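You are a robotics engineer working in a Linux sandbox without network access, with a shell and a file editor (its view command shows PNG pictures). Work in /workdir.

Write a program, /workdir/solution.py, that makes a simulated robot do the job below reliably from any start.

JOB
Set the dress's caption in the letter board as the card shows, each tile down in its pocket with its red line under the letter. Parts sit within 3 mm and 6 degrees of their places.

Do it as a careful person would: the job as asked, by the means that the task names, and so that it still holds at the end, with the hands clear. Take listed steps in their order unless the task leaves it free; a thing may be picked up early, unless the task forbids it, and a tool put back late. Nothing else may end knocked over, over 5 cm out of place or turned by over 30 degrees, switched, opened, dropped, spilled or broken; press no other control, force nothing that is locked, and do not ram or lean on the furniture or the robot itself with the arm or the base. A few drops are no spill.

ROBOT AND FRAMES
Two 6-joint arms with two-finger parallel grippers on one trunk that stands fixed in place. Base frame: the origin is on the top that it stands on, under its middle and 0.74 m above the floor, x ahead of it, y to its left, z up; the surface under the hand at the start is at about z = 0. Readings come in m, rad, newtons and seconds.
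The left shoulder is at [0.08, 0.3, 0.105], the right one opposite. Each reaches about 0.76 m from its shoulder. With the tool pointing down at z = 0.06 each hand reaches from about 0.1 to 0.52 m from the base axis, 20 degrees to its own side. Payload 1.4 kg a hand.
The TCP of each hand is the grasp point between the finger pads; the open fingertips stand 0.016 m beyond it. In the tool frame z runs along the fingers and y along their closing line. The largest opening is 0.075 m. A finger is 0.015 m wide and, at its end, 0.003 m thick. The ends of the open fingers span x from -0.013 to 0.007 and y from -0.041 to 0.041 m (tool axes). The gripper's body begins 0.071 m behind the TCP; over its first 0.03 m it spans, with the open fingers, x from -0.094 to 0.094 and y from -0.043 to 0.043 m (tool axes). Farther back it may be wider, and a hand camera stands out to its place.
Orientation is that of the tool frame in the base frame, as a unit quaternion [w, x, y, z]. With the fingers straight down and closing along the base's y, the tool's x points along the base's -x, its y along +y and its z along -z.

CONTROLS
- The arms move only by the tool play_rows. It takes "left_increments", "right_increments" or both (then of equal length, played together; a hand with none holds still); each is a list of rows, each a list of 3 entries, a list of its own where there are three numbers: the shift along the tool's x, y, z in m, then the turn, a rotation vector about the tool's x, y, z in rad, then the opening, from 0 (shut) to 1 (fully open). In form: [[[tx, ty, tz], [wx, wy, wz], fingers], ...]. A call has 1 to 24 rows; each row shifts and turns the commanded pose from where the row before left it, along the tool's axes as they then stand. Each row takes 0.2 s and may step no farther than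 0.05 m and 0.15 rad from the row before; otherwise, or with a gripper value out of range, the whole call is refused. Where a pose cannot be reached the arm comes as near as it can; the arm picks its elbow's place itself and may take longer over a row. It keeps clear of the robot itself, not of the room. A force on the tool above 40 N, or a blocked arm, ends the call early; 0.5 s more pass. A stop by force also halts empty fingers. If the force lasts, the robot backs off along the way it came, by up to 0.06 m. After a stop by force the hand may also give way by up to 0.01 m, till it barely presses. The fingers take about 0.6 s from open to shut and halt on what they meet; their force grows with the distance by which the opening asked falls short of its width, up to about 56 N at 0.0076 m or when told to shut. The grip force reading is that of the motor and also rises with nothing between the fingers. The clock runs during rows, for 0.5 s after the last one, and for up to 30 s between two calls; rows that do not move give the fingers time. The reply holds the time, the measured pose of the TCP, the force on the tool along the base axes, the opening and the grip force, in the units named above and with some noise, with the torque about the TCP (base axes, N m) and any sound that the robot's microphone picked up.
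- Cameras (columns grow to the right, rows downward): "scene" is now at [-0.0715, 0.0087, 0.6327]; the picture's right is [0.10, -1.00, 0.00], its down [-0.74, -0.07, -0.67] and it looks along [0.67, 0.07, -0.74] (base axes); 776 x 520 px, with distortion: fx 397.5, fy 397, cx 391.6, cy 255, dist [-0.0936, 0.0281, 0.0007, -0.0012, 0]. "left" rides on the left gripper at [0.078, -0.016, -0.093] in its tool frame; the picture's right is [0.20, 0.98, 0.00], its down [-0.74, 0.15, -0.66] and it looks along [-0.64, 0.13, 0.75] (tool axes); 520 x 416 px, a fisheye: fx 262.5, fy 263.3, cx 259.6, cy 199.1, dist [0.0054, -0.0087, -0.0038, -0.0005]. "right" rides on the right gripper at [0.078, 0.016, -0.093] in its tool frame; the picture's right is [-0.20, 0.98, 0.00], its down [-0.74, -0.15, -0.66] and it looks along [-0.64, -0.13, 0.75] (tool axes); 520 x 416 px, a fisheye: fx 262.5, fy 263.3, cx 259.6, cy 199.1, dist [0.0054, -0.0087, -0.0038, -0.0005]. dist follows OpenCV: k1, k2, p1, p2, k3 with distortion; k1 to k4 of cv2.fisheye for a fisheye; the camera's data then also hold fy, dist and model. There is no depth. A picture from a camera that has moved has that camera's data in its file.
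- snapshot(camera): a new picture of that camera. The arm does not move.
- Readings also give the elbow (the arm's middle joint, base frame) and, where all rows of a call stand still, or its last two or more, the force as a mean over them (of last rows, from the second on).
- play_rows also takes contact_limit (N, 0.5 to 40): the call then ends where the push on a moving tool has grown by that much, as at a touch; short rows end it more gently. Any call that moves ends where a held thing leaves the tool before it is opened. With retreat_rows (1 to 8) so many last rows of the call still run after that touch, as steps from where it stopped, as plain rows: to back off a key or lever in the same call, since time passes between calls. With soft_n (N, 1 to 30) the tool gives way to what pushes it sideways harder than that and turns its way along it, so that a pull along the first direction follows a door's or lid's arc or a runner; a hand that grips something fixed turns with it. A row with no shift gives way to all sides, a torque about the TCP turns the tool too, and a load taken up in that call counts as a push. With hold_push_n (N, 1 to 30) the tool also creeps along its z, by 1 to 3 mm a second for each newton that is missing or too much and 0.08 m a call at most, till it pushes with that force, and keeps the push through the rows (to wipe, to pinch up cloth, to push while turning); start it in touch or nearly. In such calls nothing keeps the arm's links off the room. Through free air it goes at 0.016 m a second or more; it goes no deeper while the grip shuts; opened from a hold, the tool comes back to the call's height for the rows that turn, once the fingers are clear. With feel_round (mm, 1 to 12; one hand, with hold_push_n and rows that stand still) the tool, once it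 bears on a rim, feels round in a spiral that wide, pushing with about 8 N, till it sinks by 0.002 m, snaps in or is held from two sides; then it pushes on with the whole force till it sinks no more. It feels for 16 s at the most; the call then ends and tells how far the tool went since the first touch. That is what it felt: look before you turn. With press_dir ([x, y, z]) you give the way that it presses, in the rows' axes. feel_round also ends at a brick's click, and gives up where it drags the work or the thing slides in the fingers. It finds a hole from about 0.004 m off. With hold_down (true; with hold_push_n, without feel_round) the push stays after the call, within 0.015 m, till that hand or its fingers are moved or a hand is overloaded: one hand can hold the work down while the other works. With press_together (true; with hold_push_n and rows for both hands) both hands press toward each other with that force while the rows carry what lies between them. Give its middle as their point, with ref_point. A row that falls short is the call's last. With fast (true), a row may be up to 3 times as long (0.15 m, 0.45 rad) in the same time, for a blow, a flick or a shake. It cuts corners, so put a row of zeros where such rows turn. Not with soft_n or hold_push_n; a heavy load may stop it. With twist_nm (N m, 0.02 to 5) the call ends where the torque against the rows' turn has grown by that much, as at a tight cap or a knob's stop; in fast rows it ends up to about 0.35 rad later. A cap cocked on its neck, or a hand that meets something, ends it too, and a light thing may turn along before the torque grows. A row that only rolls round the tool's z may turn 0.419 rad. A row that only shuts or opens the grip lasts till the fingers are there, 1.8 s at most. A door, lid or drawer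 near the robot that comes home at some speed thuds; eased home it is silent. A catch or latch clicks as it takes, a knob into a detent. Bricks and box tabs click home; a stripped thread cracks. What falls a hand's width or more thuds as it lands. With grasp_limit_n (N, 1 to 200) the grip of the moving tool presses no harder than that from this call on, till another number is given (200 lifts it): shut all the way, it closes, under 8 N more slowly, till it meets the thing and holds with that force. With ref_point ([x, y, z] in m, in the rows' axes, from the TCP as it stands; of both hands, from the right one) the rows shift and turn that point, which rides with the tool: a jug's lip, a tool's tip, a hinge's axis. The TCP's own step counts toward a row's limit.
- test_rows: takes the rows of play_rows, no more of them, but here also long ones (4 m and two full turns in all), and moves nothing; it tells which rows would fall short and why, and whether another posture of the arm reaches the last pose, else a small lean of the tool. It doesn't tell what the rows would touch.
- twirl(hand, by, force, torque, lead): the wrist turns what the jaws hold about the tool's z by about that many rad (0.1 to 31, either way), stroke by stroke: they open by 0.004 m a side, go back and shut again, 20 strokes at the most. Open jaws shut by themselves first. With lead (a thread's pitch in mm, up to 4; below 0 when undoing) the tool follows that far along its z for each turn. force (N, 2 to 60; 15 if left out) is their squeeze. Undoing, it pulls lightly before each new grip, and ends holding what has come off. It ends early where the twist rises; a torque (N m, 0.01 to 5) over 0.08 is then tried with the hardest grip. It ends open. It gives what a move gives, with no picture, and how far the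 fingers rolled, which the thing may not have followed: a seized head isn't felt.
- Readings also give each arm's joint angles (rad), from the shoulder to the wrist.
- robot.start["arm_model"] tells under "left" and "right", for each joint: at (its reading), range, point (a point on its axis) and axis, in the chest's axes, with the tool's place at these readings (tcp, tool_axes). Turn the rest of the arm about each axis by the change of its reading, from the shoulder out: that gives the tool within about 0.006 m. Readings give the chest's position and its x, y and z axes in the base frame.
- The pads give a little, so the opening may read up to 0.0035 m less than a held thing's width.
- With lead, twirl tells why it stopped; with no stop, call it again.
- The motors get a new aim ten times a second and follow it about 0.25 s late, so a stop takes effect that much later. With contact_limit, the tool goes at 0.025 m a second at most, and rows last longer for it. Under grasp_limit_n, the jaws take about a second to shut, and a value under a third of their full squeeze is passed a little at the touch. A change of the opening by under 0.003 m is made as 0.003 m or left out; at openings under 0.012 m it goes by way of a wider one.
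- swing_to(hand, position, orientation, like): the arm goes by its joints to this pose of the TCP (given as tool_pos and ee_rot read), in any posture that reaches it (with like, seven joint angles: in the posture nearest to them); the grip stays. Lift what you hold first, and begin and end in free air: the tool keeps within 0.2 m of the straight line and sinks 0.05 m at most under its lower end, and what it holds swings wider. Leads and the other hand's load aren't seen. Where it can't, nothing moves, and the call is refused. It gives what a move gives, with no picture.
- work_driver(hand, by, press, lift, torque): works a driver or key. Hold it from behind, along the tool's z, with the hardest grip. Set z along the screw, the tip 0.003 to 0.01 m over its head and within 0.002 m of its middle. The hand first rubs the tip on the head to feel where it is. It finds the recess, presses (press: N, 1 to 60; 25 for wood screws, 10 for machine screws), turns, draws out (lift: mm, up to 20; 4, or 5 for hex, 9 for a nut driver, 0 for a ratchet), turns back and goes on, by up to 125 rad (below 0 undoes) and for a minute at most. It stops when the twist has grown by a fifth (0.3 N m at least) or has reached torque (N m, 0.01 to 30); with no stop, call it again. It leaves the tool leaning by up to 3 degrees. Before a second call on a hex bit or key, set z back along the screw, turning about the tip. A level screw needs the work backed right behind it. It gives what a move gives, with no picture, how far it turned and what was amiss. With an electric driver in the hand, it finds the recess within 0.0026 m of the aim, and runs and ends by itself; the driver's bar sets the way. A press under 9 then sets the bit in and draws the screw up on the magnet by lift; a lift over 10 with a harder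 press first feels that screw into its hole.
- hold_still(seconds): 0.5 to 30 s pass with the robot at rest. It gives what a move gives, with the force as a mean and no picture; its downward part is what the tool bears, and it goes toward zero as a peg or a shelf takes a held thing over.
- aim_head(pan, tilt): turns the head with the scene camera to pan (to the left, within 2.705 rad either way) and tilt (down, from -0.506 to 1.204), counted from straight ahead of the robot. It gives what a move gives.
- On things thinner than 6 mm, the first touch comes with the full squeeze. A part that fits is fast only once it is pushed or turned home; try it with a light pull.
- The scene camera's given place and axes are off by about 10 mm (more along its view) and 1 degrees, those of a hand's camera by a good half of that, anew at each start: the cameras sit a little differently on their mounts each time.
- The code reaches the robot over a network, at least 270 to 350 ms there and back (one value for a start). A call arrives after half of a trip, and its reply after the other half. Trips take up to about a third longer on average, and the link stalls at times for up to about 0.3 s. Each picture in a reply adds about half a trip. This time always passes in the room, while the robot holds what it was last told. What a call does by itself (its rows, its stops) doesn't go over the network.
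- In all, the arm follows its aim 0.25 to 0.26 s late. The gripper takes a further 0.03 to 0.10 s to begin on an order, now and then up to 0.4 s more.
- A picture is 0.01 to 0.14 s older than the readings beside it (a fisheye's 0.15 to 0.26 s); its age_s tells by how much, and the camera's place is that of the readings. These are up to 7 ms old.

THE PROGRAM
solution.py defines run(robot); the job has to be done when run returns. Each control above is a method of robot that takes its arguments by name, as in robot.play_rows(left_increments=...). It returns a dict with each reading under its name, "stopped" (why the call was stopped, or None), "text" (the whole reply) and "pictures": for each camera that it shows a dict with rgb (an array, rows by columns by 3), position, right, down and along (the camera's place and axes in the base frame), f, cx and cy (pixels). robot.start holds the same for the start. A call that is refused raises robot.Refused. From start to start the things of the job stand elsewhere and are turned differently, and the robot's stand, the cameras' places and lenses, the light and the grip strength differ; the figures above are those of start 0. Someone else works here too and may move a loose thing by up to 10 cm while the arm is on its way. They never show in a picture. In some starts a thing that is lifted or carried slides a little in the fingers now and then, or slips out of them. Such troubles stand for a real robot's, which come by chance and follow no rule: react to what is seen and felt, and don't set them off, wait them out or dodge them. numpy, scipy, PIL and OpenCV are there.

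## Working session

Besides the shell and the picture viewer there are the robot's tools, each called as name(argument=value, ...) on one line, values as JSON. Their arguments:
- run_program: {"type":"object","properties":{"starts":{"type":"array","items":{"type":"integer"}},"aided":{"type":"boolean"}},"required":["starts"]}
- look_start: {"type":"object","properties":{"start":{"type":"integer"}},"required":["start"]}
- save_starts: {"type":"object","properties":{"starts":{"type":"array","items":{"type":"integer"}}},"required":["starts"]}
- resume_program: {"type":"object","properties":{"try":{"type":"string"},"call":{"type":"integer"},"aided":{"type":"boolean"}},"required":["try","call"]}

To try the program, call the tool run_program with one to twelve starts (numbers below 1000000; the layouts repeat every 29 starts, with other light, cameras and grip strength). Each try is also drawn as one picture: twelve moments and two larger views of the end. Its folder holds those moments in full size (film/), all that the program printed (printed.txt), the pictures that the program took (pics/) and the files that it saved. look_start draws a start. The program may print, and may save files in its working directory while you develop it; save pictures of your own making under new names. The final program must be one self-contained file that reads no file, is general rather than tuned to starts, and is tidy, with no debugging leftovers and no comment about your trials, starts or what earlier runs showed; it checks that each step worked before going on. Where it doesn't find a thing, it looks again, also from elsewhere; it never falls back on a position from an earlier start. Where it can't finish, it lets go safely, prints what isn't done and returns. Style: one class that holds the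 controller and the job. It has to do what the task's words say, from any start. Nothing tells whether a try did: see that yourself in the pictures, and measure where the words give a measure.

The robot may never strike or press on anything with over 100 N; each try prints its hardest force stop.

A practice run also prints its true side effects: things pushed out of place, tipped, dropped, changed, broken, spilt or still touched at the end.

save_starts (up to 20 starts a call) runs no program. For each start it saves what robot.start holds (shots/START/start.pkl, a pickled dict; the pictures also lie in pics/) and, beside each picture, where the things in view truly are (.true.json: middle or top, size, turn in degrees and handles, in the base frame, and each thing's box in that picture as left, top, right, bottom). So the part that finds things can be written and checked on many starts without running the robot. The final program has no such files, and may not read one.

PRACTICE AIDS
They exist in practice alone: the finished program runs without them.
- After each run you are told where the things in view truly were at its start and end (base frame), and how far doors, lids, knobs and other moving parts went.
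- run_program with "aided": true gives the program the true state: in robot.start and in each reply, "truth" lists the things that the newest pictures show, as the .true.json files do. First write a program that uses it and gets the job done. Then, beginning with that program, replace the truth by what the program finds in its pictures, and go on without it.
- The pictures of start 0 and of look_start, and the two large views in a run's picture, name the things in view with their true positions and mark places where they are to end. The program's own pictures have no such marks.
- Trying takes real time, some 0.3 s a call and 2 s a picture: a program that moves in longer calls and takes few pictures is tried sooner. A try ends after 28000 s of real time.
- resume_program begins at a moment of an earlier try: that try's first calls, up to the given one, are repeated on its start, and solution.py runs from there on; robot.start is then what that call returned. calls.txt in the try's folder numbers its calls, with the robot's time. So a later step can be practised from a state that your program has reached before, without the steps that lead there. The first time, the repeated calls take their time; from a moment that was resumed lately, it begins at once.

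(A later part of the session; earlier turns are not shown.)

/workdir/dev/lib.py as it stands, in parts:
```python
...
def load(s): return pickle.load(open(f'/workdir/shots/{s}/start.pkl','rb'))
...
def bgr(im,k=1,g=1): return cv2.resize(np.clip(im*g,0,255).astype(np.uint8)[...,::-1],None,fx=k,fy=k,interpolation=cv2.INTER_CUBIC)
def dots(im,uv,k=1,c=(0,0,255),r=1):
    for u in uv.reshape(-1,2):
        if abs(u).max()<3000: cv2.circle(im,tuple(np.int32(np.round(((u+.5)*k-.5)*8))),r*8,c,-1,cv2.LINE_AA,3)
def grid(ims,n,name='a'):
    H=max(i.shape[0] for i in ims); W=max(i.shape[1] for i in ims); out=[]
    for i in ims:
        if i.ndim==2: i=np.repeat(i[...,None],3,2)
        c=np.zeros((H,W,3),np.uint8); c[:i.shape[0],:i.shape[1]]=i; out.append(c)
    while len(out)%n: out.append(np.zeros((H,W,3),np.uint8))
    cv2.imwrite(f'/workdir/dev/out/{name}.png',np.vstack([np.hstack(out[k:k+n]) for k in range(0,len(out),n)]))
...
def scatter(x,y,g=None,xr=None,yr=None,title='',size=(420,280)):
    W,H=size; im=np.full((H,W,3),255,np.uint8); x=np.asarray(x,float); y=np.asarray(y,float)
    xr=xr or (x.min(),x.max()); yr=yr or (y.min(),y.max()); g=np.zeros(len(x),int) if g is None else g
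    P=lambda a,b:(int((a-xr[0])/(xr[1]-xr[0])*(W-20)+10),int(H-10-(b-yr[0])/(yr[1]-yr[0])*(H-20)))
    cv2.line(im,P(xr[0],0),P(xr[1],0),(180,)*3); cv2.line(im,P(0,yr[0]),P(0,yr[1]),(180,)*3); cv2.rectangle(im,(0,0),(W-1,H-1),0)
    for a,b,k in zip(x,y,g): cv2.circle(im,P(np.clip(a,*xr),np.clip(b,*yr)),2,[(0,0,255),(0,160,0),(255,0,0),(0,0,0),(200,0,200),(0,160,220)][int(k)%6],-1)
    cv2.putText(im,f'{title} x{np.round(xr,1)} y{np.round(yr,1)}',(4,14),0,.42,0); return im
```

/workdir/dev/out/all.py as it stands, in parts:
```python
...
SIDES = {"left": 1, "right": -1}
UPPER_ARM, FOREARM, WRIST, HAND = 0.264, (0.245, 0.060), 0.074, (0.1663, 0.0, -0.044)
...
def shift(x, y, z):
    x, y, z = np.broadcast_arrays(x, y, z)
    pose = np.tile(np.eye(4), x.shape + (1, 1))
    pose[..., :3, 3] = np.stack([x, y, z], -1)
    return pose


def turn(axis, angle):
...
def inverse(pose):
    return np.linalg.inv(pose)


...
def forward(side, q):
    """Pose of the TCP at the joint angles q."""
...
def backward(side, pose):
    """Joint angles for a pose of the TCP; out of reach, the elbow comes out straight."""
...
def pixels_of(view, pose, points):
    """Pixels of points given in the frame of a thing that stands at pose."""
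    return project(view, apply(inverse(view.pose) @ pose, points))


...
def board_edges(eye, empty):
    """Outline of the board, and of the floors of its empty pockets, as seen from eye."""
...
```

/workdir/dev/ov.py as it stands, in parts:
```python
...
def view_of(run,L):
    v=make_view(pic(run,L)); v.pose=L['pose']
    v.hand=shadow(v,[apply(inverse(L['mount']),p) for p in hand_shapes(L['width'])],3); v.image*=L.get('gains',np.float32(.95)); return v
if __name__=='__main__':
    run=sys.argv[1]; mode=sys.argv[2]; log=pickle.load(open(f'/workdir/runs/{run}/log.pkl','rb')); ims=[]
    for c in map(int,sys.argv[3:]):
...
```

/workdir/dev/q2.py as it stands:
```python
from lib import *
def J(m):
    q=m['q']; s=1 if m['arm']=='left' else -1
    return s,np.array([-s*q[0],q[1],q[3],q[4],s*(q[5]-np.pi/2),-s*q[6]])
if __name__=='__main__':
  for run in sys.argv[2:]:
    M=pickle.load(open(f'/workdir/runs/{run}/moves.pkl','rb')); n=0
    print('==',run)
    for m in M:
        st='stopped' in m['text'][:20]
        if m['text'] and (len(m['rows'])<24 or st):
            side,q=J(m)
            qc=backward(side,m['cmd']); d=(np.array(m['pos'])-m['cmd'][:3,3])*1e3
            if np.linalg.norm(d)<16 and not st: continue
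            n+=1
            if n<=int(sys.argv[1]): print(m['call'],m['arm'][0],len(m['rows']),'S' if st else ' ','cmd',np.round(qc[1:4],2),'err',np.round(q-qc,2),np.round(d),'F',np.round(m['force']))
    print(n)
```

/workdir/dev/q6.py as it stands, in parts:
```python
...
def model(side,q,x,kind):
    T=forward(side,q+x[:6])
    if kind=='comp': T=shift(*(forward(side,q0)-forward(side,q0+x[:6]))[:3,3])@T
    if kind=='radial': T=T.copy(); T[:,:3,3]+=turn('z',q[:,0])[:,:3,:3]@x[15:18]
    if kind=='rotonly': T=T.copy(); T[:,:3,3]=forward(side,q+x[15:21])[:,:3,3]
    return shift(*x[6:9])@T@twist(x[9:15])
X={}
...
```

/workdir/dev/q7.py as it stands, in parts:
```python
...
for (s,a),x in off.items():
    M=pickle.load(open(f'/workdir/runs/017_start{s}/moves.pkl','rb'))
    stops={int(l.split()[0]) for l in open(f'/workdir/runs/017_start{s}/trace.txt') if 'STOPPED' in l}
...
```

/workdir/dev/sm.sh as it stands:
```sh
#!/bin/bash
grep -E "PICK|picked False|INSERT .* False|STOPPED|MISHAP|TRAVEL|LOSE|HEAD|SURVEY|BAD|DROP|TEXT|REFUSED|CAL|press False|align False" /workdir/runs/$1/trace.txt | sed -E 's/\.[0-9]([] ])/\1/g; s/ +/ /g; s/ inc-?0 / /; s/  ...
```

View /workdir/dev/out/a.png

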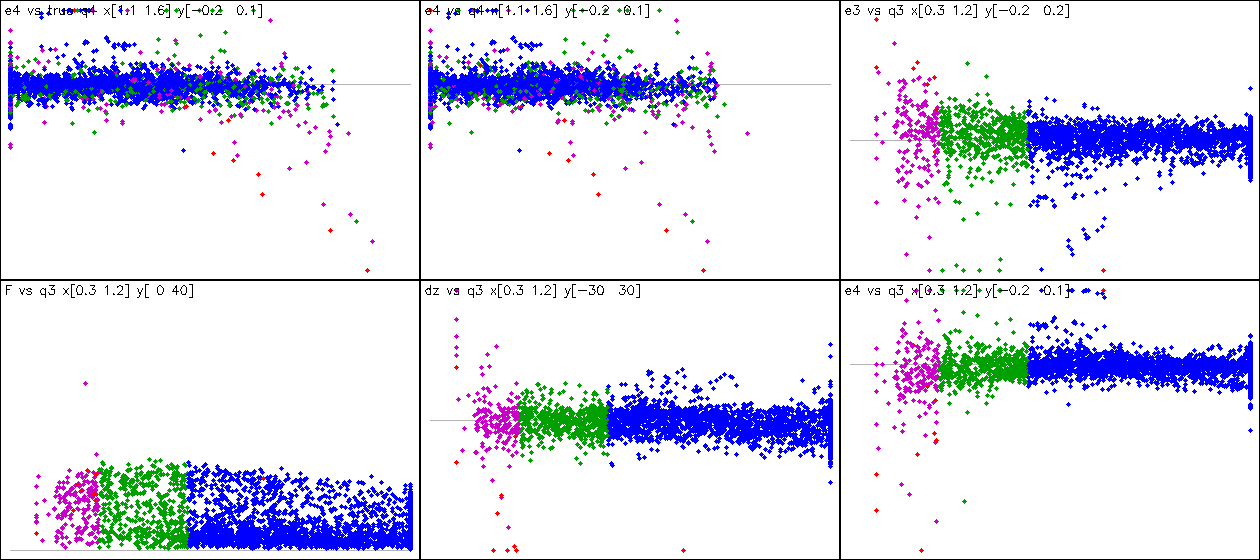

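```bash
cd /workdir/dev; python - <<'E' | sed 's/  */ /g; s/\.\([] ]\)/\1/g'
import numpy as np
np.set_printoptions(precision=2,suppress=True,linewidth=170)
R=np.load('out/R.npy'); last=None
for r in R[(np.abs(R[:,11])>.085)|(np.abs(R[:,12])>.07)]:
    if last is not None and r[0]==last[0] and abs(r[2]-last[2])<12: last=r; continue
    last=r
    print(r[:3].astype(int),'cmd',r[4:7],'err',r[10:13],'off',r[16:19],'F',round(r[21]),'S'*int(r[22]),np.round(r[23:]))
E
```

```text
[ 29 1 352] cmd [1.08 0.45 0.96] err [ 0.05 -0.1 0.06] off [ 0 -0 0.03] F 6 [ 0 -1 -2]
[ 31 1 158] cmd [1.09 0.42 0.96] err [-0.04 0.09 -0.04] off [ 0.01 -0.02 0.06] F 5 [-3 2 -2]
[ 31 1 320] cmd [1.03 0.47 1.45] err [-0.04 0.09 -0.05] off [ 0.01 -0.02 0.06] F 10 [ 0 3 -2]
[ 31 1 340] cmd [0.99 0.56 1.16] err [-0.06 0.12 -0.06] off [ 0.01 -0.02 0.06] F 11 [-0 5 -3]
[ 31 1 352] cmd [0.96 0.61 1.13] err [-0.05 0.1 -0.05] off [ 0.01 -0.02 0.06] F 11 [0 5 1]
[ 31 1 1304] cmd [1.02 0.48 1.46] err [ 0.09 -0.15 -0.06] off [ 0.01 -0.02 0.06] F 2 [34 14 -4]
[ 31 -1 1444] cmd [1.04 0.48 1.08] err [ 0.04 -0.09 0.03] off [ 0 -0.02 0.07] F 7 [4 4 3]
[ 32 1 252] cmd [1.15 0.42 0.82] err [ 0.04 -0.09 0.06] off [ 0 -0.02 -0.01] F 6 [1 1 5]
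[ 32 1 407] cmd [1.02 0.5 1.34] err [ 0.04 -0.1 0.06] off [ 0 -0.02 -0.01] F 3 [-0 -1 3]
[ 34 1 141] cmd [1.31 0.36 0.94] err [-0.1 0.03 -0.08] off [ 0.01 -0 0.03] F 10 [ 14 -15 58]
[ 34 -1 102] cmd [1.08 0.49 1 ] err [ 0.05 -0.09 0.07] off [ 0 -0.01 -0.04] F 7 [-4 -1 -2]
[ 34 -1 454] cmd [0.99 0.56 1.44] err [ 0.08 -0.12 0.07] off [ 0 -0.01 -0.04] F 9 [ 1 -0 -6]
[ 34 -1 474] cmd [1.25 0.36 0.98] err [ 0.01 -0.1 0.02] off [ 0 -0.01 -0.04] F 5 [10 2 23]
[ 35 1 474] cmd [0.94 0.74 1.23] err [ 0.04 -0.09 0.05] off [ 0 -0 0.02] F 3 [5 0 5]
[ 35 1 543] cmd [0.98 0.54 1.37] err [ 0.06 -0.1 0.05] off [ 0 -0 0.02] F 4 [ 8 3 -3]
[ 35 1 584] cmd [0.99 0.55 1.38] err [ 0.06 -0.1 0.04] off [ 0 -0 0.02] F 2 [ 9 5 -4]
[ 35 -1 295] cmd [1.08 0.42 1.49] err [-0.02 0.03 -0.09] off [0 0 0.04] F 6 [15 5 11]
[ 35 -1 815] cmd [1.09 0.43 1.1 ] err [-0.04 0.09 -0.05] off [0 0 0.04] F 4 [-1 -1 -2]
[ 36 1 145] cmd [1.07 0.41 1.35] err [-0.05 0.09 -0.05] off [-0 0 0.01] F 7 [-2 0 0]
[ 36 -1 351] cmd [1.05 0.45 1.35] err [-0.04 0.09 -0.04] off [ 0.01 -0.03 -0.04] F 10 [-6 -2 -3]
[ 36 -1 701] cmd [1.08 0.44 1.28] err [-0.05 0.09 -0.05] off [ 0.01 -0.03 -0.04] F 9 [-2 -1 1]
[ 36 -1 778] cmd [1.16 0.4 0.88] err [-0.08 0.15 -0.08] off [ 0.01 -0.03 -0.04] F 6 [-2 -0 4]
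[ 40 1 114] cmd [1.06 0.46 1.48] err [ 0 0 -0.07] off [ 0 -0.01 0.06] F 10 [14 -6 3]
[ 42 -1 327] cmd [1.05 0.42 1.49] err [ 0.01 -0.03 -0.08] off [ 0 -0 0.05] F 9 [24 -2 7]
[43 1 96] cmd [-0.19 1.99 1.22] err [-0.03 0.08 -0.09] off [ 0.02 -0.02 0.12] F 2 [ 5 -3 -14]
[ 43 1 243] cmd [1.04 0.41 1.42] err [-0.03 0.04 -0.16] off [ 0.02 -0.02 0.12] F 2 [ 27 -20 12]
[ 43 1 274] cmd [1.13 0.36 1.43] err [-0.07 0.11 -0.2 ] off [ 0.02 -0.02 0.12] F 4 S [ 24 -22 12]
[ 43 1 287] cmd [1.08 0.36 1.37] err [-0.06 0.1 -0.11] off [ 0.02 -0.02 0.12] F 11 [10 -7 5]
[ 43 1 338] cmd [1 0.5 1.48] err [-0.04 0.07 -0.21] off [ 0.02 -0.02 0.12] F 15 [39 -9 9]
[ 43 1 466] cmd [0.99 0.44 1.17] err [0.03 0.11 0.02] off [ 0.02 -0.02 0.12] F 6 S [-23 2 -51]
[ 43 1 486] cmd [0.99 0.43 1.45] err [-0.02 0.01 -0.18] off [ 0.02 -0.02 0.12] F 12 [40 2 12]
[ 43 1 544] cmd [1.13 0.36 1.33] err [-0.07 0.19 -0.15] off [ 0.02 -0.02 0.12] F 3 S [ 5 2 -10]
[ 43 1 567] cmd [0.99 0.56 1.46] err [-0 0.01 -0.19] off [ 0.02 -0.02 0.12] F 6 [ 38 -11 7]
[ 43 -1 728] cmd [1.04 0.48 1.21] err [ 0.13 -0.23 0.13] off [ 0.01 -0.01 0.05] F 1 [ -2 0 -11]
[ 46 1 176] cmd [1.07 0.46 1.3 ] err [-0.05 0.1 -0.05] off [ 0.01 -0.03 -0.04] F 2 [-2 2 1]
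```

```bash
cd /workdir/dev; python - <<'E' | sed 's/  */ /g; s/\.\([] ]\)/\1/g'
import numpy as np
np.set_printoptions(precision=2,suppress=True,linewidth=170)
R=np.load('out/R.npy'); R=R[(R[:,0]==43)&(R[:,1]==1)&(R[:,6]>1.27)]
for r in R[np.argsort(R[:,5])]:
    print(int(r[2]),'cmd',r[3:9],'q',r[4:7]+r[10:13],'F',round(r[21]),'S'*int(r[22]))
E
```

```text
274 cmd [-0.69 1.13 0.36 1.43 0.17 -0.65] q [1.06 0.47 1.23] F 4 S
544 cmd [ 0.12 1.13 0.36 1.33 -0.49 1.13] q [1.06 0.55 1.18] F 3 S
287 cmd [-0.7 1.08 0.36 1.37 0.18 -0.65] q [1.03 0.47 1.25] F 11 
243 cmd [-0.69 1.04 0.41 1.42 -0.18 0.89] q [1.01 0.45 1.25] F 2 
486 cmd [ 0.01 0.99 0.43 1.45 0.2 -0.53] q [0.97 0.45 1.28] F 12 
546 cmd [ 0.12 1.03 0.45 1.33 -0.49 1.11] q [1.02 0.57 1.2 ] F 10 S
488 cmd [ 0.05 0.97 0.46 1.48 -0.24 1.04] q [1 0.51 1.19] F 9 S
471 cmd [ 0.01 1.02 0.47 1.3 0.12 -0.24] q [0.99 0.53 1.2 ] F 26 
468 cmd [ 0 1 0.49 1.27 0.23 -0.52] q [0.99 0.53 1.22] F 6 
254 cmd [-0.69 1 0.49 1.39 -0.17 0.9 ] q [0.98 0.54 1.29] F 4 
294 cmd [-0.7 0.98 0.49 1.35 0.18 -0.65] q [0.96 0.54 1.32] F 5 
276 cmd [-0.69 1.04 0.49 1.28 0.17 -0.65] q [1.07 0.47 1.24] F 8 S
654 cmd [-0.83 0.97 0.49 1.4 0.18 -0.79] q [0.98 0.52 1.33] F 7 
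474 cmd [ 0.01 1 0.49 1.29 0.12 -0.24] q [1.04 0.54 1.19] F 12 S
549 cmd [ 0.12 1.02 0.5 1.29 -0.49 1.11] q [1 0.53 1.22] F 10 
338 cmd [-0.23 1 0.5 1.48 0.19 -1.27] q [0.96 0.57 1.27] F 15 
272 cmd [-0.69 1 0.5 1.33 0.17 -0.64] q [0.98 0.55 1.3 ] F 8 
279 cmd [-0.7 0.97 0.51 1.28 0.17 -0.65] q [0.96 0.52 1.29] F 7 
285 cmd [-0.69 0.98 0.52 1.32 0.17 -0.64] q [0.97 0.57 1.3 ] F 3 
236 cmd [-0.68 0.99 0.52 1.34 -0.2 0.9 ] q [0.99 0.52 1.29] F 12 
567 cmd [-0.29 0.99 0.56 1.46 0.09 1.84] q [0.99 0.57 1.28] F 6 
645 cmd [-0.84 0.95 0.58 1.32 0.2 -0.79] q [0.97 0.57 1.33] F 11 
647 cmd [-0.83 0.94 0.65 1.27 0.19 -0.79] q [0.95 0.65 1.28] F 9 
464 cmd [ 0.26 0.85 0.66 1.33 0.31 -0.97] q [0.86 0.65 1.31] F 5 
253 cmd [-0.49 0.87 0.69 1.37 -0.13 0.76] q [0.86 0.71 1.34] F 6 
390 cmd [-0.59 0.85 0.74 1.38 -0.08 1.01] q [0.84 0.76 1.36] F 7 
578 cmd [-0.35 0.89 0.78 1.3 0.26 1.8 ] q [0.88 0.79 1.3 ] F 11 
675 cmd [-0.57 0.84 0.79 1.43 0.07 1.04] q [0.83 0.8 1.38] F 6 
375 cmd [-0.6 0.83 0.81 1.33 -0.07 1 ] q [0.82 0.82 1.32] F 9 
666 cmd [-0.57 0.83 0.85 1.39 0.07 1.03] q [0.81 0.88 1.37] F 12 
341 cmd [-0.43 0.82 0.91 1.27 0.27 1.67] q [0.83 0.91 1.28] F 9 
668 cmd [-0.57 0.82 0.92 1.34 0.07 1.03] q [0.82 0.93 1.33] F 3 
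348 cmd [-0.44 0.8 0.93 1.27 0.27 1.68] q [0.8 0.94 1.26] F 1 
373 cmd [-1.11 0.75 0.94 1.34 -0.09 1.78] q [0.74 0.96 1.33] F 4 
366 cmd [-1.1 0.76 0.95 1.34 -0.08 1.78] q [0.76 0.95 1.34] F 11 
670 cmd [-0.57 0.82 0.96 1.29 0.07 1.03] q [0.82 0.95 1.3 ] F 4 
669 cmd [-0.57 0.81 0.97 1.28 0.07 1.03] q [0.82 0.98 1.28] F 1 
532 cmd [-0.05 0.5 1.05 1.3 0.32 -0.98] q [0.51 1.05 1.3 ] F 10 
69 cmd [-0.05 0.72 1.05 1.39 0.62 -1.77] q [0.72 1.05 1.39] F 1 
76 cmd [-0.05 0.68 1.1 1.37 0.61 -1.77] q [0.68 1.11 1.37] F 6 
482 cmd [ 0.53 0.31 1.64 1.34 -0.22 -0.69] q [0.31 1.64 1.33] F 4 
503 cmd [-0.79 0.18 1.81 1.37 0.12 0.33] q [0.19 1.8 1.37] F 6 
7 cmd [ 0.56 -0.15 1.98 1.31 0 0.01] q [-0.14 1.98 1.31] F 1 
3 cmd [ 0.56 -0.15 1.98 1.31 0 0.01] q [-0.14 1.98 1.31] F 3 
510 cmd [ 0.18 -0.19 2.18 1.33 0.2 0.6 ] q [-0.19 2.18 1.33] F 2 
```

```bash
cd /workdir/dev; cat > q8.py <<'E'
from q6 import *
off=dict(zip(D,X['comp',.002,.001])); R=np.load('out/R.npy')
def slack(side,pose):
    wrist = pose @ (turn("y", -np.pi / 2) @ shift(*-np.array(HAND)))
    x, y, z = np.moveaxis(wrist[..., :3, 3] - [0.06, 0.3 * side, 0.105], -1, 0)
    pan = np.arctan2(y, x); m = turn("z", -pan) @ wrist; pitch = np.arctan2(-m[..., 2, 0], m[..., 0, 0])
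    return 1e3*(UPPER_ARM+np.hypot(*FOREARM)-np.hypot(np.hypot(x, y) - 0.02 - WRIST * np.cos(pitch), z + WRIST * np.sin(pitch)))
O=[]
for r in R:
    side=int(r[1]); x=off[int(r[0]),'left' if side>0 else 'right']; qc=r[3:9][None]; qa=qc+r[9:15]
    T=model(side,qc,x,'comp')[0]; Ta=model(side,qa,x,'comp')[0]
    O.append([slack(side,forward(side,qc[0])),slack(side,T),backward(side,T)[3],slack(side,forward(side,qa[0])),slack(side,Ta),backward(side,Ta)[3],qa[0,3]+x[3]])
O=np.array(O); bad=(np.abs(R[:,12]+R[:,11]+R[:,10])>.06); st=R[:,22]>0; g=np.where(st,0,np.where(bad,4,2)); o=np.argsort(-g*1.+3*(g!=2))
O,g,R=O[o],g[o],R[o]
grid([scatter(O[:,0],O[:,1],g,(0,30),(-25,30),'cmd slack true vs read'),scatter(O[:,3],O[:,4],g,(0,30),(-25,30),'actual slack true vs read'),
scatter(O[:,1],O[:,2]-1.536,g,(-25,60),(-.4,.3),'cmd q4 IK(true) vs slack'),scatter(O[:,4],O[:,5]-1.536,g,(-25,60),(-.4,.3),'act q4 IK(true) vs slack'),
scatter(O[:,4],O[:,6]-1.536,g,(-25,60),(-.4,.3),'act q4+off vs slack'),scatter(O[:,0],R[:,6]+R[:,18]-1.536,g,(0,60),(-.4,.3),'cmd q4+off vs read slack')],3)
E
python q8.py >/dev/null
```

```text
(no output)
```

View /workdir/dev/out/a.png

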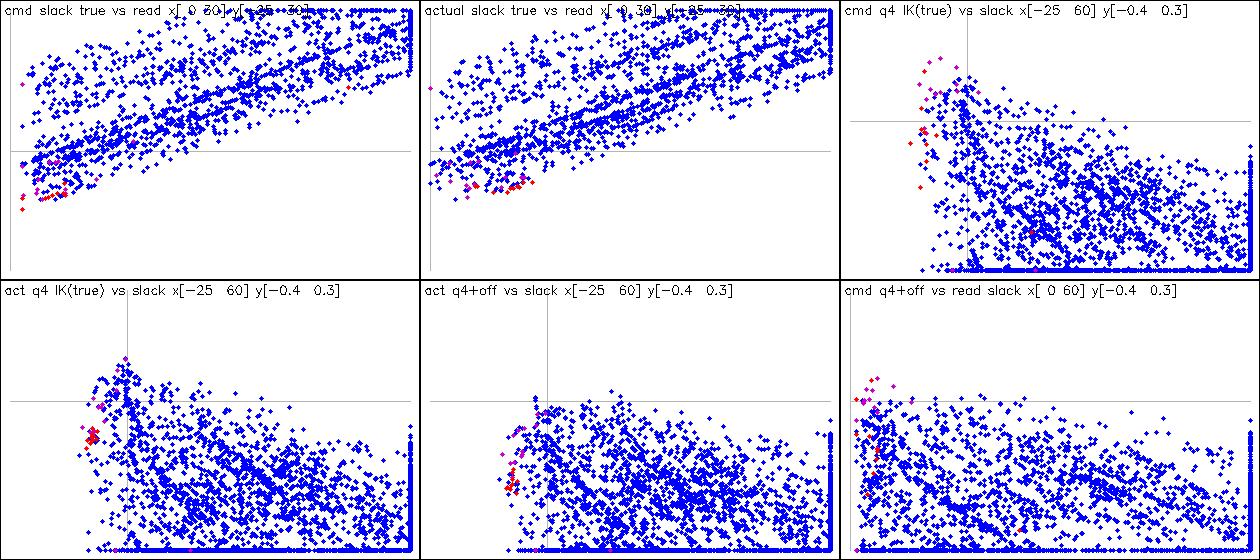

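```bash
cd /workdir/dev; ./sm.sh 017_start31 100 | grep -vE "PICK.*-> [0-9]+ cost 0|picked False" | awk 'NR<=24 || NR%6==0' ; awk '$1>=516 && $1<=556' ../runs/017_start31/trace.txt | cut -c1-120 | sed -E 's/ +/ /g' | head -50
```

```text
 6 HEAD board [509 52 -86] 17
 14 LOSE S [335 130 -0]
 20 CAL left [ 1 0 0 2 -0 5] [ 3 0 -1] [-0 0 0 -6 3 -0] tiles 9
 36 CAL right [-0 -0 0 2 -0 -1] [3 4 0] [ 0 0 -0 8 1 -2] tiles 12
 70 SURVEY 34 17 of 17 E:0.98(339,-168,-2) 5:0.97(344,-302,-1) L:0.98(446,-166,-1) 5:0.97(427,-344,-
 86 HEAD board [485 42 -87] 17
 91 HEAD board [485 42 -87] 17
 96 HEAD board [485 42 -87] 17
 98 INSERT 4 False
 150 PICK L [ 445 -166 -1] left q1 tilt35 -> 2 cost 1.2
 170 PICK T [251 347 -0] left q1 tilt0 -> [295 155] cost 1.5
 259 HEAD board [484 42 -87] 17
 264 HEAD board [484 43 -87] 17
 269 HEAD board [484 42 -87] 17
 271 INSERT 1 False
 379 PICK U [636 397 15] left q3 tilt40 -> [595 305] cost 2.1
 381 PICK U [621 395 -1] left q0 tilt35 -> 18 cost 1.1
 453 align False
 536 align False
 552 align False
 568 align False
 584 align False
 585 INSERT 0 False
 655 align False
 726 PICK V [456 430 -3] left q1 tilt20 -> 0 cost 1.5
 822 PICK V [471 433 -1] left q2 tilt5 -> 0 cost 3.6
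 918 PICK V [479 436 -1] left q2 tilt35 -> [475 305] cost 5.3
1014 PICK V [491 441 -1] left q2 tilt15 -> [475 245] cost 7.1
1110 PICK V [506 442 -1] left q2 tilt43 -> [505 335] cost 8.9
1206 PICK V [510 444 -1] left q2 tilt49 w43 -> [475 365] cost 10.6
1303 PICK V [521 446 0] left q1 tilt10 -> 0 cost 11.6
1322 HEAD board [484 42 -87] 17
 517 nudge 2 [ 0.0 4.8 -2.6] lead [-3.1 -7.9 5.1]
 518 look l board False None 
 518 tile clear 0.78 82 [-0.7 -0.5 0.7 -0.0 0.0 0.1]
 521 look l board False None 
 521 tile found 0.68 71 [ 0.3 -0.4 -2.1 -0.1 -0.1 -0.2]
 521 picked True 0.0372 [ 4.0 -0.4 1.1 -0.1 -0.2 -0.2]
 523 look l board True 0.67 103 [-1.3 -0.4 -1.2 -0.2 -0.5 0.3]
 523 tile clear 0.74 78 [ 0.1 -0.5 -0.3 -0.2 -1.2 -0.1]
 526 nudge 2 [ 2.2 4.3 -0.1] lead [-4.0 -7.5 2.2]
 527 look l board True 0.60 85 [ 0.5 1.2 -1.4 -0.5 -0.2 -0.1]
 527 tile clear 0.71 75 [ 0.1 -0.5 0.3 -0.1 0.1 -0.1]
 527 offset [-4.9 2.6 11.3 0.5 -0.3 0.3]
 529 nudge 2 [ 1.1 4.2 -1.3] lead [-4.0 -7.5 3.0]
 530 look l board True 0.61 86 [-0.2 -0.3 -0.1 -0.0 -0.2 0.1]
 530 tile clear 0.78 82 [-0.0 -0.4 0.3 -0.1 0.4 -0.2]
 530 offset [-4.2 1.8 9.4 0.4 0.1 -0.0]
 532 nudge 2 [ 0.7 4.6 -3.0] lead [-3.2 -7.9 5.0]
 533 look l board True 0.68 94 [-1.0 -0.0 0.2 0.0 -0.2 0.1]
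 533 tile clear 0.78 82 [ 0.0 -0.4 0.3 -0.0 0.5 -0.1]
 533 offset [-4.3 1.1 7.5 0.1 0.5 0.1]
 535 nudge 2 [ 1.6 4.9 -0.2] lead [-3.7 -8.2 2.6]
 536 look l board True 0.70 99 [-0.4 -0.5 -0.3 0.0 -0.3 -0.0]
 536 tile clear 0.80 84 [-0.2 -0.4 0.0 -0.1 0.4 -0.1]
 536 offset [-5.1 2.4 10.7 0.6 0.3 0.1]
 536 align False
 539 look l board True 0.69 106 [ 0.1 -0.3 0.2 0.0 -0.2 0.0]
 539 tile clear 0.71 75 [ 0.0 -0.5 -0.2 -0.1 -0.7 -0.1]
 542 nudge 2 [ 0.8 4.6 -2.7] lead [-3.7 -7.8 3.7]
 543 look l board True 0.65 91 [-1.4 0.5 -1.1 -0.2 -0.4 0.1]
 543 tile clear 0.72 76 [-0.0 -0.4 0.4 -0.1 0.3 -0.1]
 543 offset [-4.1 1.2 8.9 0.3 -0.0 0.2]
 545 nudge 2 [ 2.2 4.7 -1.2] lead [-4.5 -7.9 3.1]
 546 look l board True 0.63 89 [-0.7 0.9 -0.3 -0.3 -0.1 0.0]
 546 tile clear 0.78 82 [-0.1 -0.4 0.2 -0.1 0.4 -0.1]
 546 offset [-4.2 2.5 9.1 0.5 0.3 0.2]
 548 nudge 2 [ 1.2 5.0 -1.5] lead [-3.6 -8.2 4.3]
 549 look l board True 0.69 96 [-0.7 0.3 -0.7 -0.2 -0.5 0.2]
 549 tile clear 0.77 81 [-0.1 -0.4 0.0 -0.1 0.3 -0.1]
 549 offset [-5.6 2.0 9.6 0.6 0.4 0.1]
 551 nudge 2 [ 0.9 5.5 -2.7] lead [-4.0 -8.7 3.4]
 552 look l board True 0.69 96 [-0.3 -0.0 -0.2 0.1 -0.1 -0.0]
 552 tile clear 0.78 82 [-0.1 -0.4 0.2 -0.0 0.3 -0.1]
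 552 offset [-5.3 1.3 7.9 0.4 0.2 0.2]
 552 align False
 555 look l board True 0.63 98 [ 0.3 -1.0 -0.2 0.2 -0.1 0.0]
 555 tile clear 0.75 79 [-0.0 -0.4 -0.2 -0.1 -0.6 -0.1]
```

```bash
cd /workdir/dev; grep -h TEXT ../runs/017*/trace.txt | cut -c1-260; cat > q9.py <<'E'
from q2 import *
ims=[]
for s in (31,35,36,43,32,40):
    M=pickle.load(open(f'/workdir/runs/017_start{s}/moves.pkl','rb'))
    for a in SIDES:
        S=[m for m in M if m['arm']==a and len(m['rows'])in(7,8,9)]
        d=np.array([(np.array(m['pos'])-m['cmd'][:3,3])*1e3 for m in S]); c=np.array([m['call'] for m in S])
        ims.append(scatter(np.tile(c,3),d.T.ravel(),np.repeat([0,1,2],len(c)),(0,900),(-10,10),f'{s}{a[0]}',(320,200)))
grid(ims,4)
E
python q9.py
```

```text
1304 TEXT left hand out of reach, approached as far as the arm can: row 17 (row 17: joint 4 at its end (1 is at the shoulder); short by 0.003 m and 0.105 rad)
 506 TEXT left hand out of reach, approached as far as the arm can: row 1 (row 1: joint 4 at its end (1 is at the shoulder); short by 0.006 m and 0.035 rad)
 527 TEXT left hand out of reach, approached as far as the arm can: row 5 (row 5: joint 4 at its end (1 is at the shoulder); short by 0.008 m and 0.0 rad)
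 600 TEXT left hand out of reach, approached as far as the arm can: row 1 (row 1: joint 4 at its end (1 is at the shoulder); short by 0.01 m and 0.017 rad)
 730 TEXT right hand out of reach, approached as far as the arm can: row 2 (row 2: the arm can't take that pose from this posture; short by 0.009 m and 0.0 rad)
```

View /workdir/dev/out/a.png

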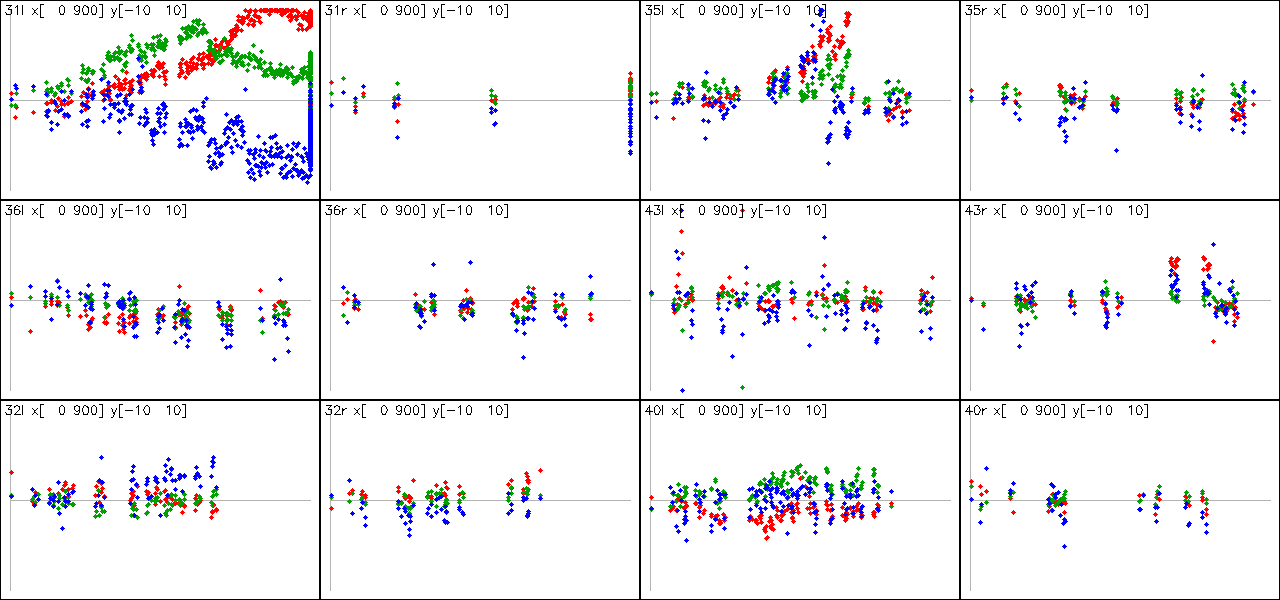

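```bash
cd /workdir/dev; ./sm.sh 017_start36 90 | grep -vE "picked False" | awk '{printf "%s;", $0} END {print ""}' | cut -c1-2600; grep -h "LOST" ../runs/01[67]*/trace.txt | wc -l;  grep -H "LOST" ../runs/01[67]*/trace.txt | sed -E 's/.*start//; s/.trace.txt//; s/ +/ /g; s/look|board|False|LOST//g; s/\.[0-9]([] ])/\1/g; s/ +/ /g' | awk 'NR%2==0' | cut -c1-60 | paste - - | head -30
```

```text
 6 HEAD board [457 6 -89] 17; 19 CAL left [-0 0 0 0 2 4] [-2 -2 0] [-0 -0 -0 -1 8 2] tiles 5; 34 CAL right [ 0 0 -1 -2 1 -3] [-4 1 -2] [-0 0 -0 3 4 -3] tiles 9; 67 SURVEY 33 18 of 17 E:0.96(282,196,16) R:0.96(510,225,0) 2:0.99(519,-285,-1) D:0.97(639; 67 PICK E [282 196 16] left q0 tilt0 -> [325 155] cost 1.1; 69 LOSE E [282 196 16]; 69 PICK E [ 405 -372 -2] right q1 tilt25 -> 4 cost 0.6; 90 PICK V [515 307 -1] left q1 tilt25 -> 3 cost 0.6; 97 HEAD board [477 18 -88] 17; 97 PICK V [521 305 -2] left q1 tilt25 -> 3 cost 0.8; 102 HEAD board [477 17 -88] 17; 102 PICK V [468 390 -1] left q0 tilt35 -> 3 cost 0.9; 118 HEAD board [477 17 -88] 17; 125 align False; 130 HEAD board [476 17 -88] 17; 137 HEAD board [476 17 -88] 17; 144 align False; 145 INSERT 3 False; 155 HEAD board [476 15 -88] 17; 155 PICK V [521 306 -2] left q1 tilt25 -> 3 cost 1.0; 160 HEAD board [476 15 -88] 17; 160 PICK V [520 306 -2] left q1 tilt25 -> 3 cost 1.2; 165 HEAD board [476 15 -88] 17; 165 PICK V [520 306 -2] left q1 tilt25 -> 3 cost 1.4; 170 HEAD board [476 15 -88] 17; 170 PICK V [474 394 -1] left q0 tilt35 -> 3 cost 1.5; 186 HEAD board [476 15 -88] 17; 193 HEAD board [477 15 -88] 17; 200 HEAD board [477 15 -88] 17; 207 align False; 208 INSERT 3 False; 218 HEAD board [476 16 -88] 17; 218 PICK V [520 305 -2] left q1 tilt25 -> 3 cost 1.6; 223 HEAD board [476 16 -88] 17; 223 PICK V [520 306 -3] left q1 tilt35 -> 3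 cost 1.8; 252 PICK L [ 296 -406 -1] right q1 tilt35 -> 2 cost 1.5; 281 PICK T [323 316 0] left q0 tilt0 -> [325 65] cost 1.6; 299 PICK T [323 64 -0] right q0 tilt-20 -> 5 cost 0.4; 320 PICK E [288 220 -1] left q2 tilt-15 -> 1 cost 0.2; 349 PICK S [ 585 -260 -0] right q2 tilt20 -> 11 cost 0.2; 352 LOSE S [ 585 -260 -0]; 354 SURVEY 2 12 of 12 D:0.97(639,-9,-1) E:0.99(243,-188,-0) U:0.97(686,307,-0) 2:0.99(519; 354 PICK S [226 408 0] left q0 tilt20 -> 11 cost 0.2; 386 PICK S [ 588 -258 -0] right q2 tilt25 -> 10 cost 0.4; 408 PICK E [ 243 -188 -0] right q2 tilt30 -> 9 cost 0.6; 433 PICK R [515 234 -1] left q1 tilt5 -> 8 cost 0.2; 440 HEAD board [476 17 -88] 17; 440 PICK U [686 306 -0] left q1 tilt40 -> 18 cost 1.5; 465 PICK R [516 230 -1] left q1 tilt15 -> 8 cost 0.4; 470 HEAD board [477 16 -88] 17; 470 PICK R [517 230 -2] left q1 tilt5 -> 8 cost 0.5; 475 HEAD board [477 16 -88] 17; 475 PICK R [517 230 -3] left q1 tilt15 -> 8 cost 0.7; 480 HEAD board [477 16 -88] 17; 480 PICK R [517 229 -3] left q1 tilt5 -> 8 cost 0.8; 485 HEAD board [477 16 -88] 17; 485 PICK R [517 230 -3] left q1 tilt15 -> 8 cost 1.0; 490 HEAD board [477 16 -88] 17; 490 PICK R [517 229 -3] left q2 tilt5 -> [505 2
98
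33: 139 r 0.87 296 [-0 -1 0 0 -0 0]	33: 173 r 0.44 85 [-3 0 7 1 -1 0]
33: 233 r 0.14 25 [ 3 1 -0 -0 -0 -0]	37: 283 l 0.10 14 [ 0 2 -5 1 0 0]
37: 323 l 0.21 25 [ 0 -1 5 -0 0 0]	37: 400 l 0.44 91 [ 1 -0 0 -0 0 -0]
37: 413 l 0.43 74 [ 1 -2 5 -0 0 -0]	37: 419 l None 
37: 470 l 0.39 87 [ 1 -1 3 -0 -0 -0]	38: 18 l 0.57 243 [ 6 28 0 1 0 -5]
41: 326 l 0.38 85 [-1 -1 -1 -0 -0 -0]	45: 17 l 0.67 279 [-0 -0 -0 0 -0 -0]
45: 368 l 0.25 35 [-0 1 -0 0 0 0]	45: 431 l 0.26 41 [ 2 4 1 -1 0 0]
45: 546 l 0.44 88 [ 0 -0 -1 0 -0 0]	48: 87 r 0.18 65 [-0 7 -6 1 -1 0]
48: 143 l 0.17 42 [ 4 2 -4 -0 0 -1]	29: 258 l 0.44 71 [-3 0 -2 0 -0 -0]
31: 88 r 0.36 116 [-8 5 1 -0 0 -0]	31: 98 r 0.22 80 [-8 3 -3 -0 0 1]
31: 261 l 0.45 158 [ 0 0 -0 -0 0 -0]	31: 271 l 0.43 149 [-0 0 -1 -0 0 -0]
31:1319 l 0.44 85 [-1 2 -1 -0 0 -0]	34: 71 r 0.75 292 [-0 0 -1 -0 -0 0]
34: 103 r 0.16 48 [-1 4 1 0 -0 -0]	34: 207 r 0.15 38 [ 1 3 1 1 -0 -0]
35: 320 r 0.32 75 [ 2 2 -2 0 0 0]	36: 99 l 0.32 141 [12 6 -5 -0 0 0]
36: 125 l 0.40 118 [ 0 -0 0 -0 0 0]	36: 144 l 0.38 109 [-0 1 0 -0 0 0]
36: 152 l None 	36: 162 l 0.33 147 [10 6 -6 -0 0 0]
36: 182 l 0.43 127 [-1 -0 -0 -0 -0 0]	36: 196 l 0.40 120 [-0 -0 -0 -0 0 -0]
36: 211 l None 	36: 220 l 0.32 139 [10 8 -5 -0 0 0]
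36: 467 l 0.44 100 [-1 0 -2 -0 0 -0]	36: 477 l 0.44 101 [-0 -0 -1 -0 0 -0]
36: 487 l 0.45 102 [-1 1 -1 -0 0 -0]	36: 507 l 0.51 63 [-1 -0 -2 -0 0 -0]
40: 169 l 0.32 95 [ 2 2 -2 -0 -1 0]	40: 186 l 0.42 103 [-1 -0 -0 -0 -0 0]
40: 311 l 0.40 97 [-1 0 -3 -0 0 -0]	40: 456 l 0.48 115 [ 0 0 -1 -0 0 -0]
40: 469 l 0.44 109 [-1 0 -1 -0 0 -0]	43: 87 l 0.16 48 [ 1 -0 -2 0 -0 -1]
43: 237 l 0.21 51 [-0 4 0 1 -0 -1]	43: 256 l 0.80 195 [ 4 6 3 -0 -0 0]
46: 185 l 0.09 23 [ 1 3 -1 1 0 0]	
```

```bash
cd /workdir/dev; cat > ov2.py <<'E'
from ov import *
ims=[]; mode=sys.argv[1]
for a in sys.argv[2:]:
    s,c=a.split(':'); run=sorted(glob.glob(f'/workdir/runs/*_start{s}'))[-1].split('/')[-1]; log=pickle.load(open(f'/workdir/runs/{run}/log.pkl','rb'))
    L=min(log,key=lambda l:abs(l['call']-int(c))); v=view_of(run,L); im=bgr(v.image,1,1)
    def draw(P,model,col,st=1): dots(im,pixels_of(v,P,model((inverse(P)@v.pose)[:3,3])[::st,:3]),1,col,1)
    if mode!='n':
        draw(L['board'],lambda e:board_edges(e,[p for p in range(21) if p not in L['filled']]),(0,255,255),3)
        for P in L.get('fits',[]): draw(P,tile_edges,(0,0,255),2)
        for P in L['tiles']: draw(P,tile_edges,(255,0,255),3)
        if L['grip'] is not None: draw(L['tool']@L['grip'],tile_edges,(255,0,0),2)
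    im=im[:300,40:480].copy(); cv2.putText(im,a,(2,14),0,.5,(0,0,255)); ims.append(im)
grid(ims,3 if len(ims)!=4 else 2)
E
python ov2.py f 36:125 36:162 37:323 45:368 40:311 46:185 31:98 34:103 43:237
```

```text
(no output)
```

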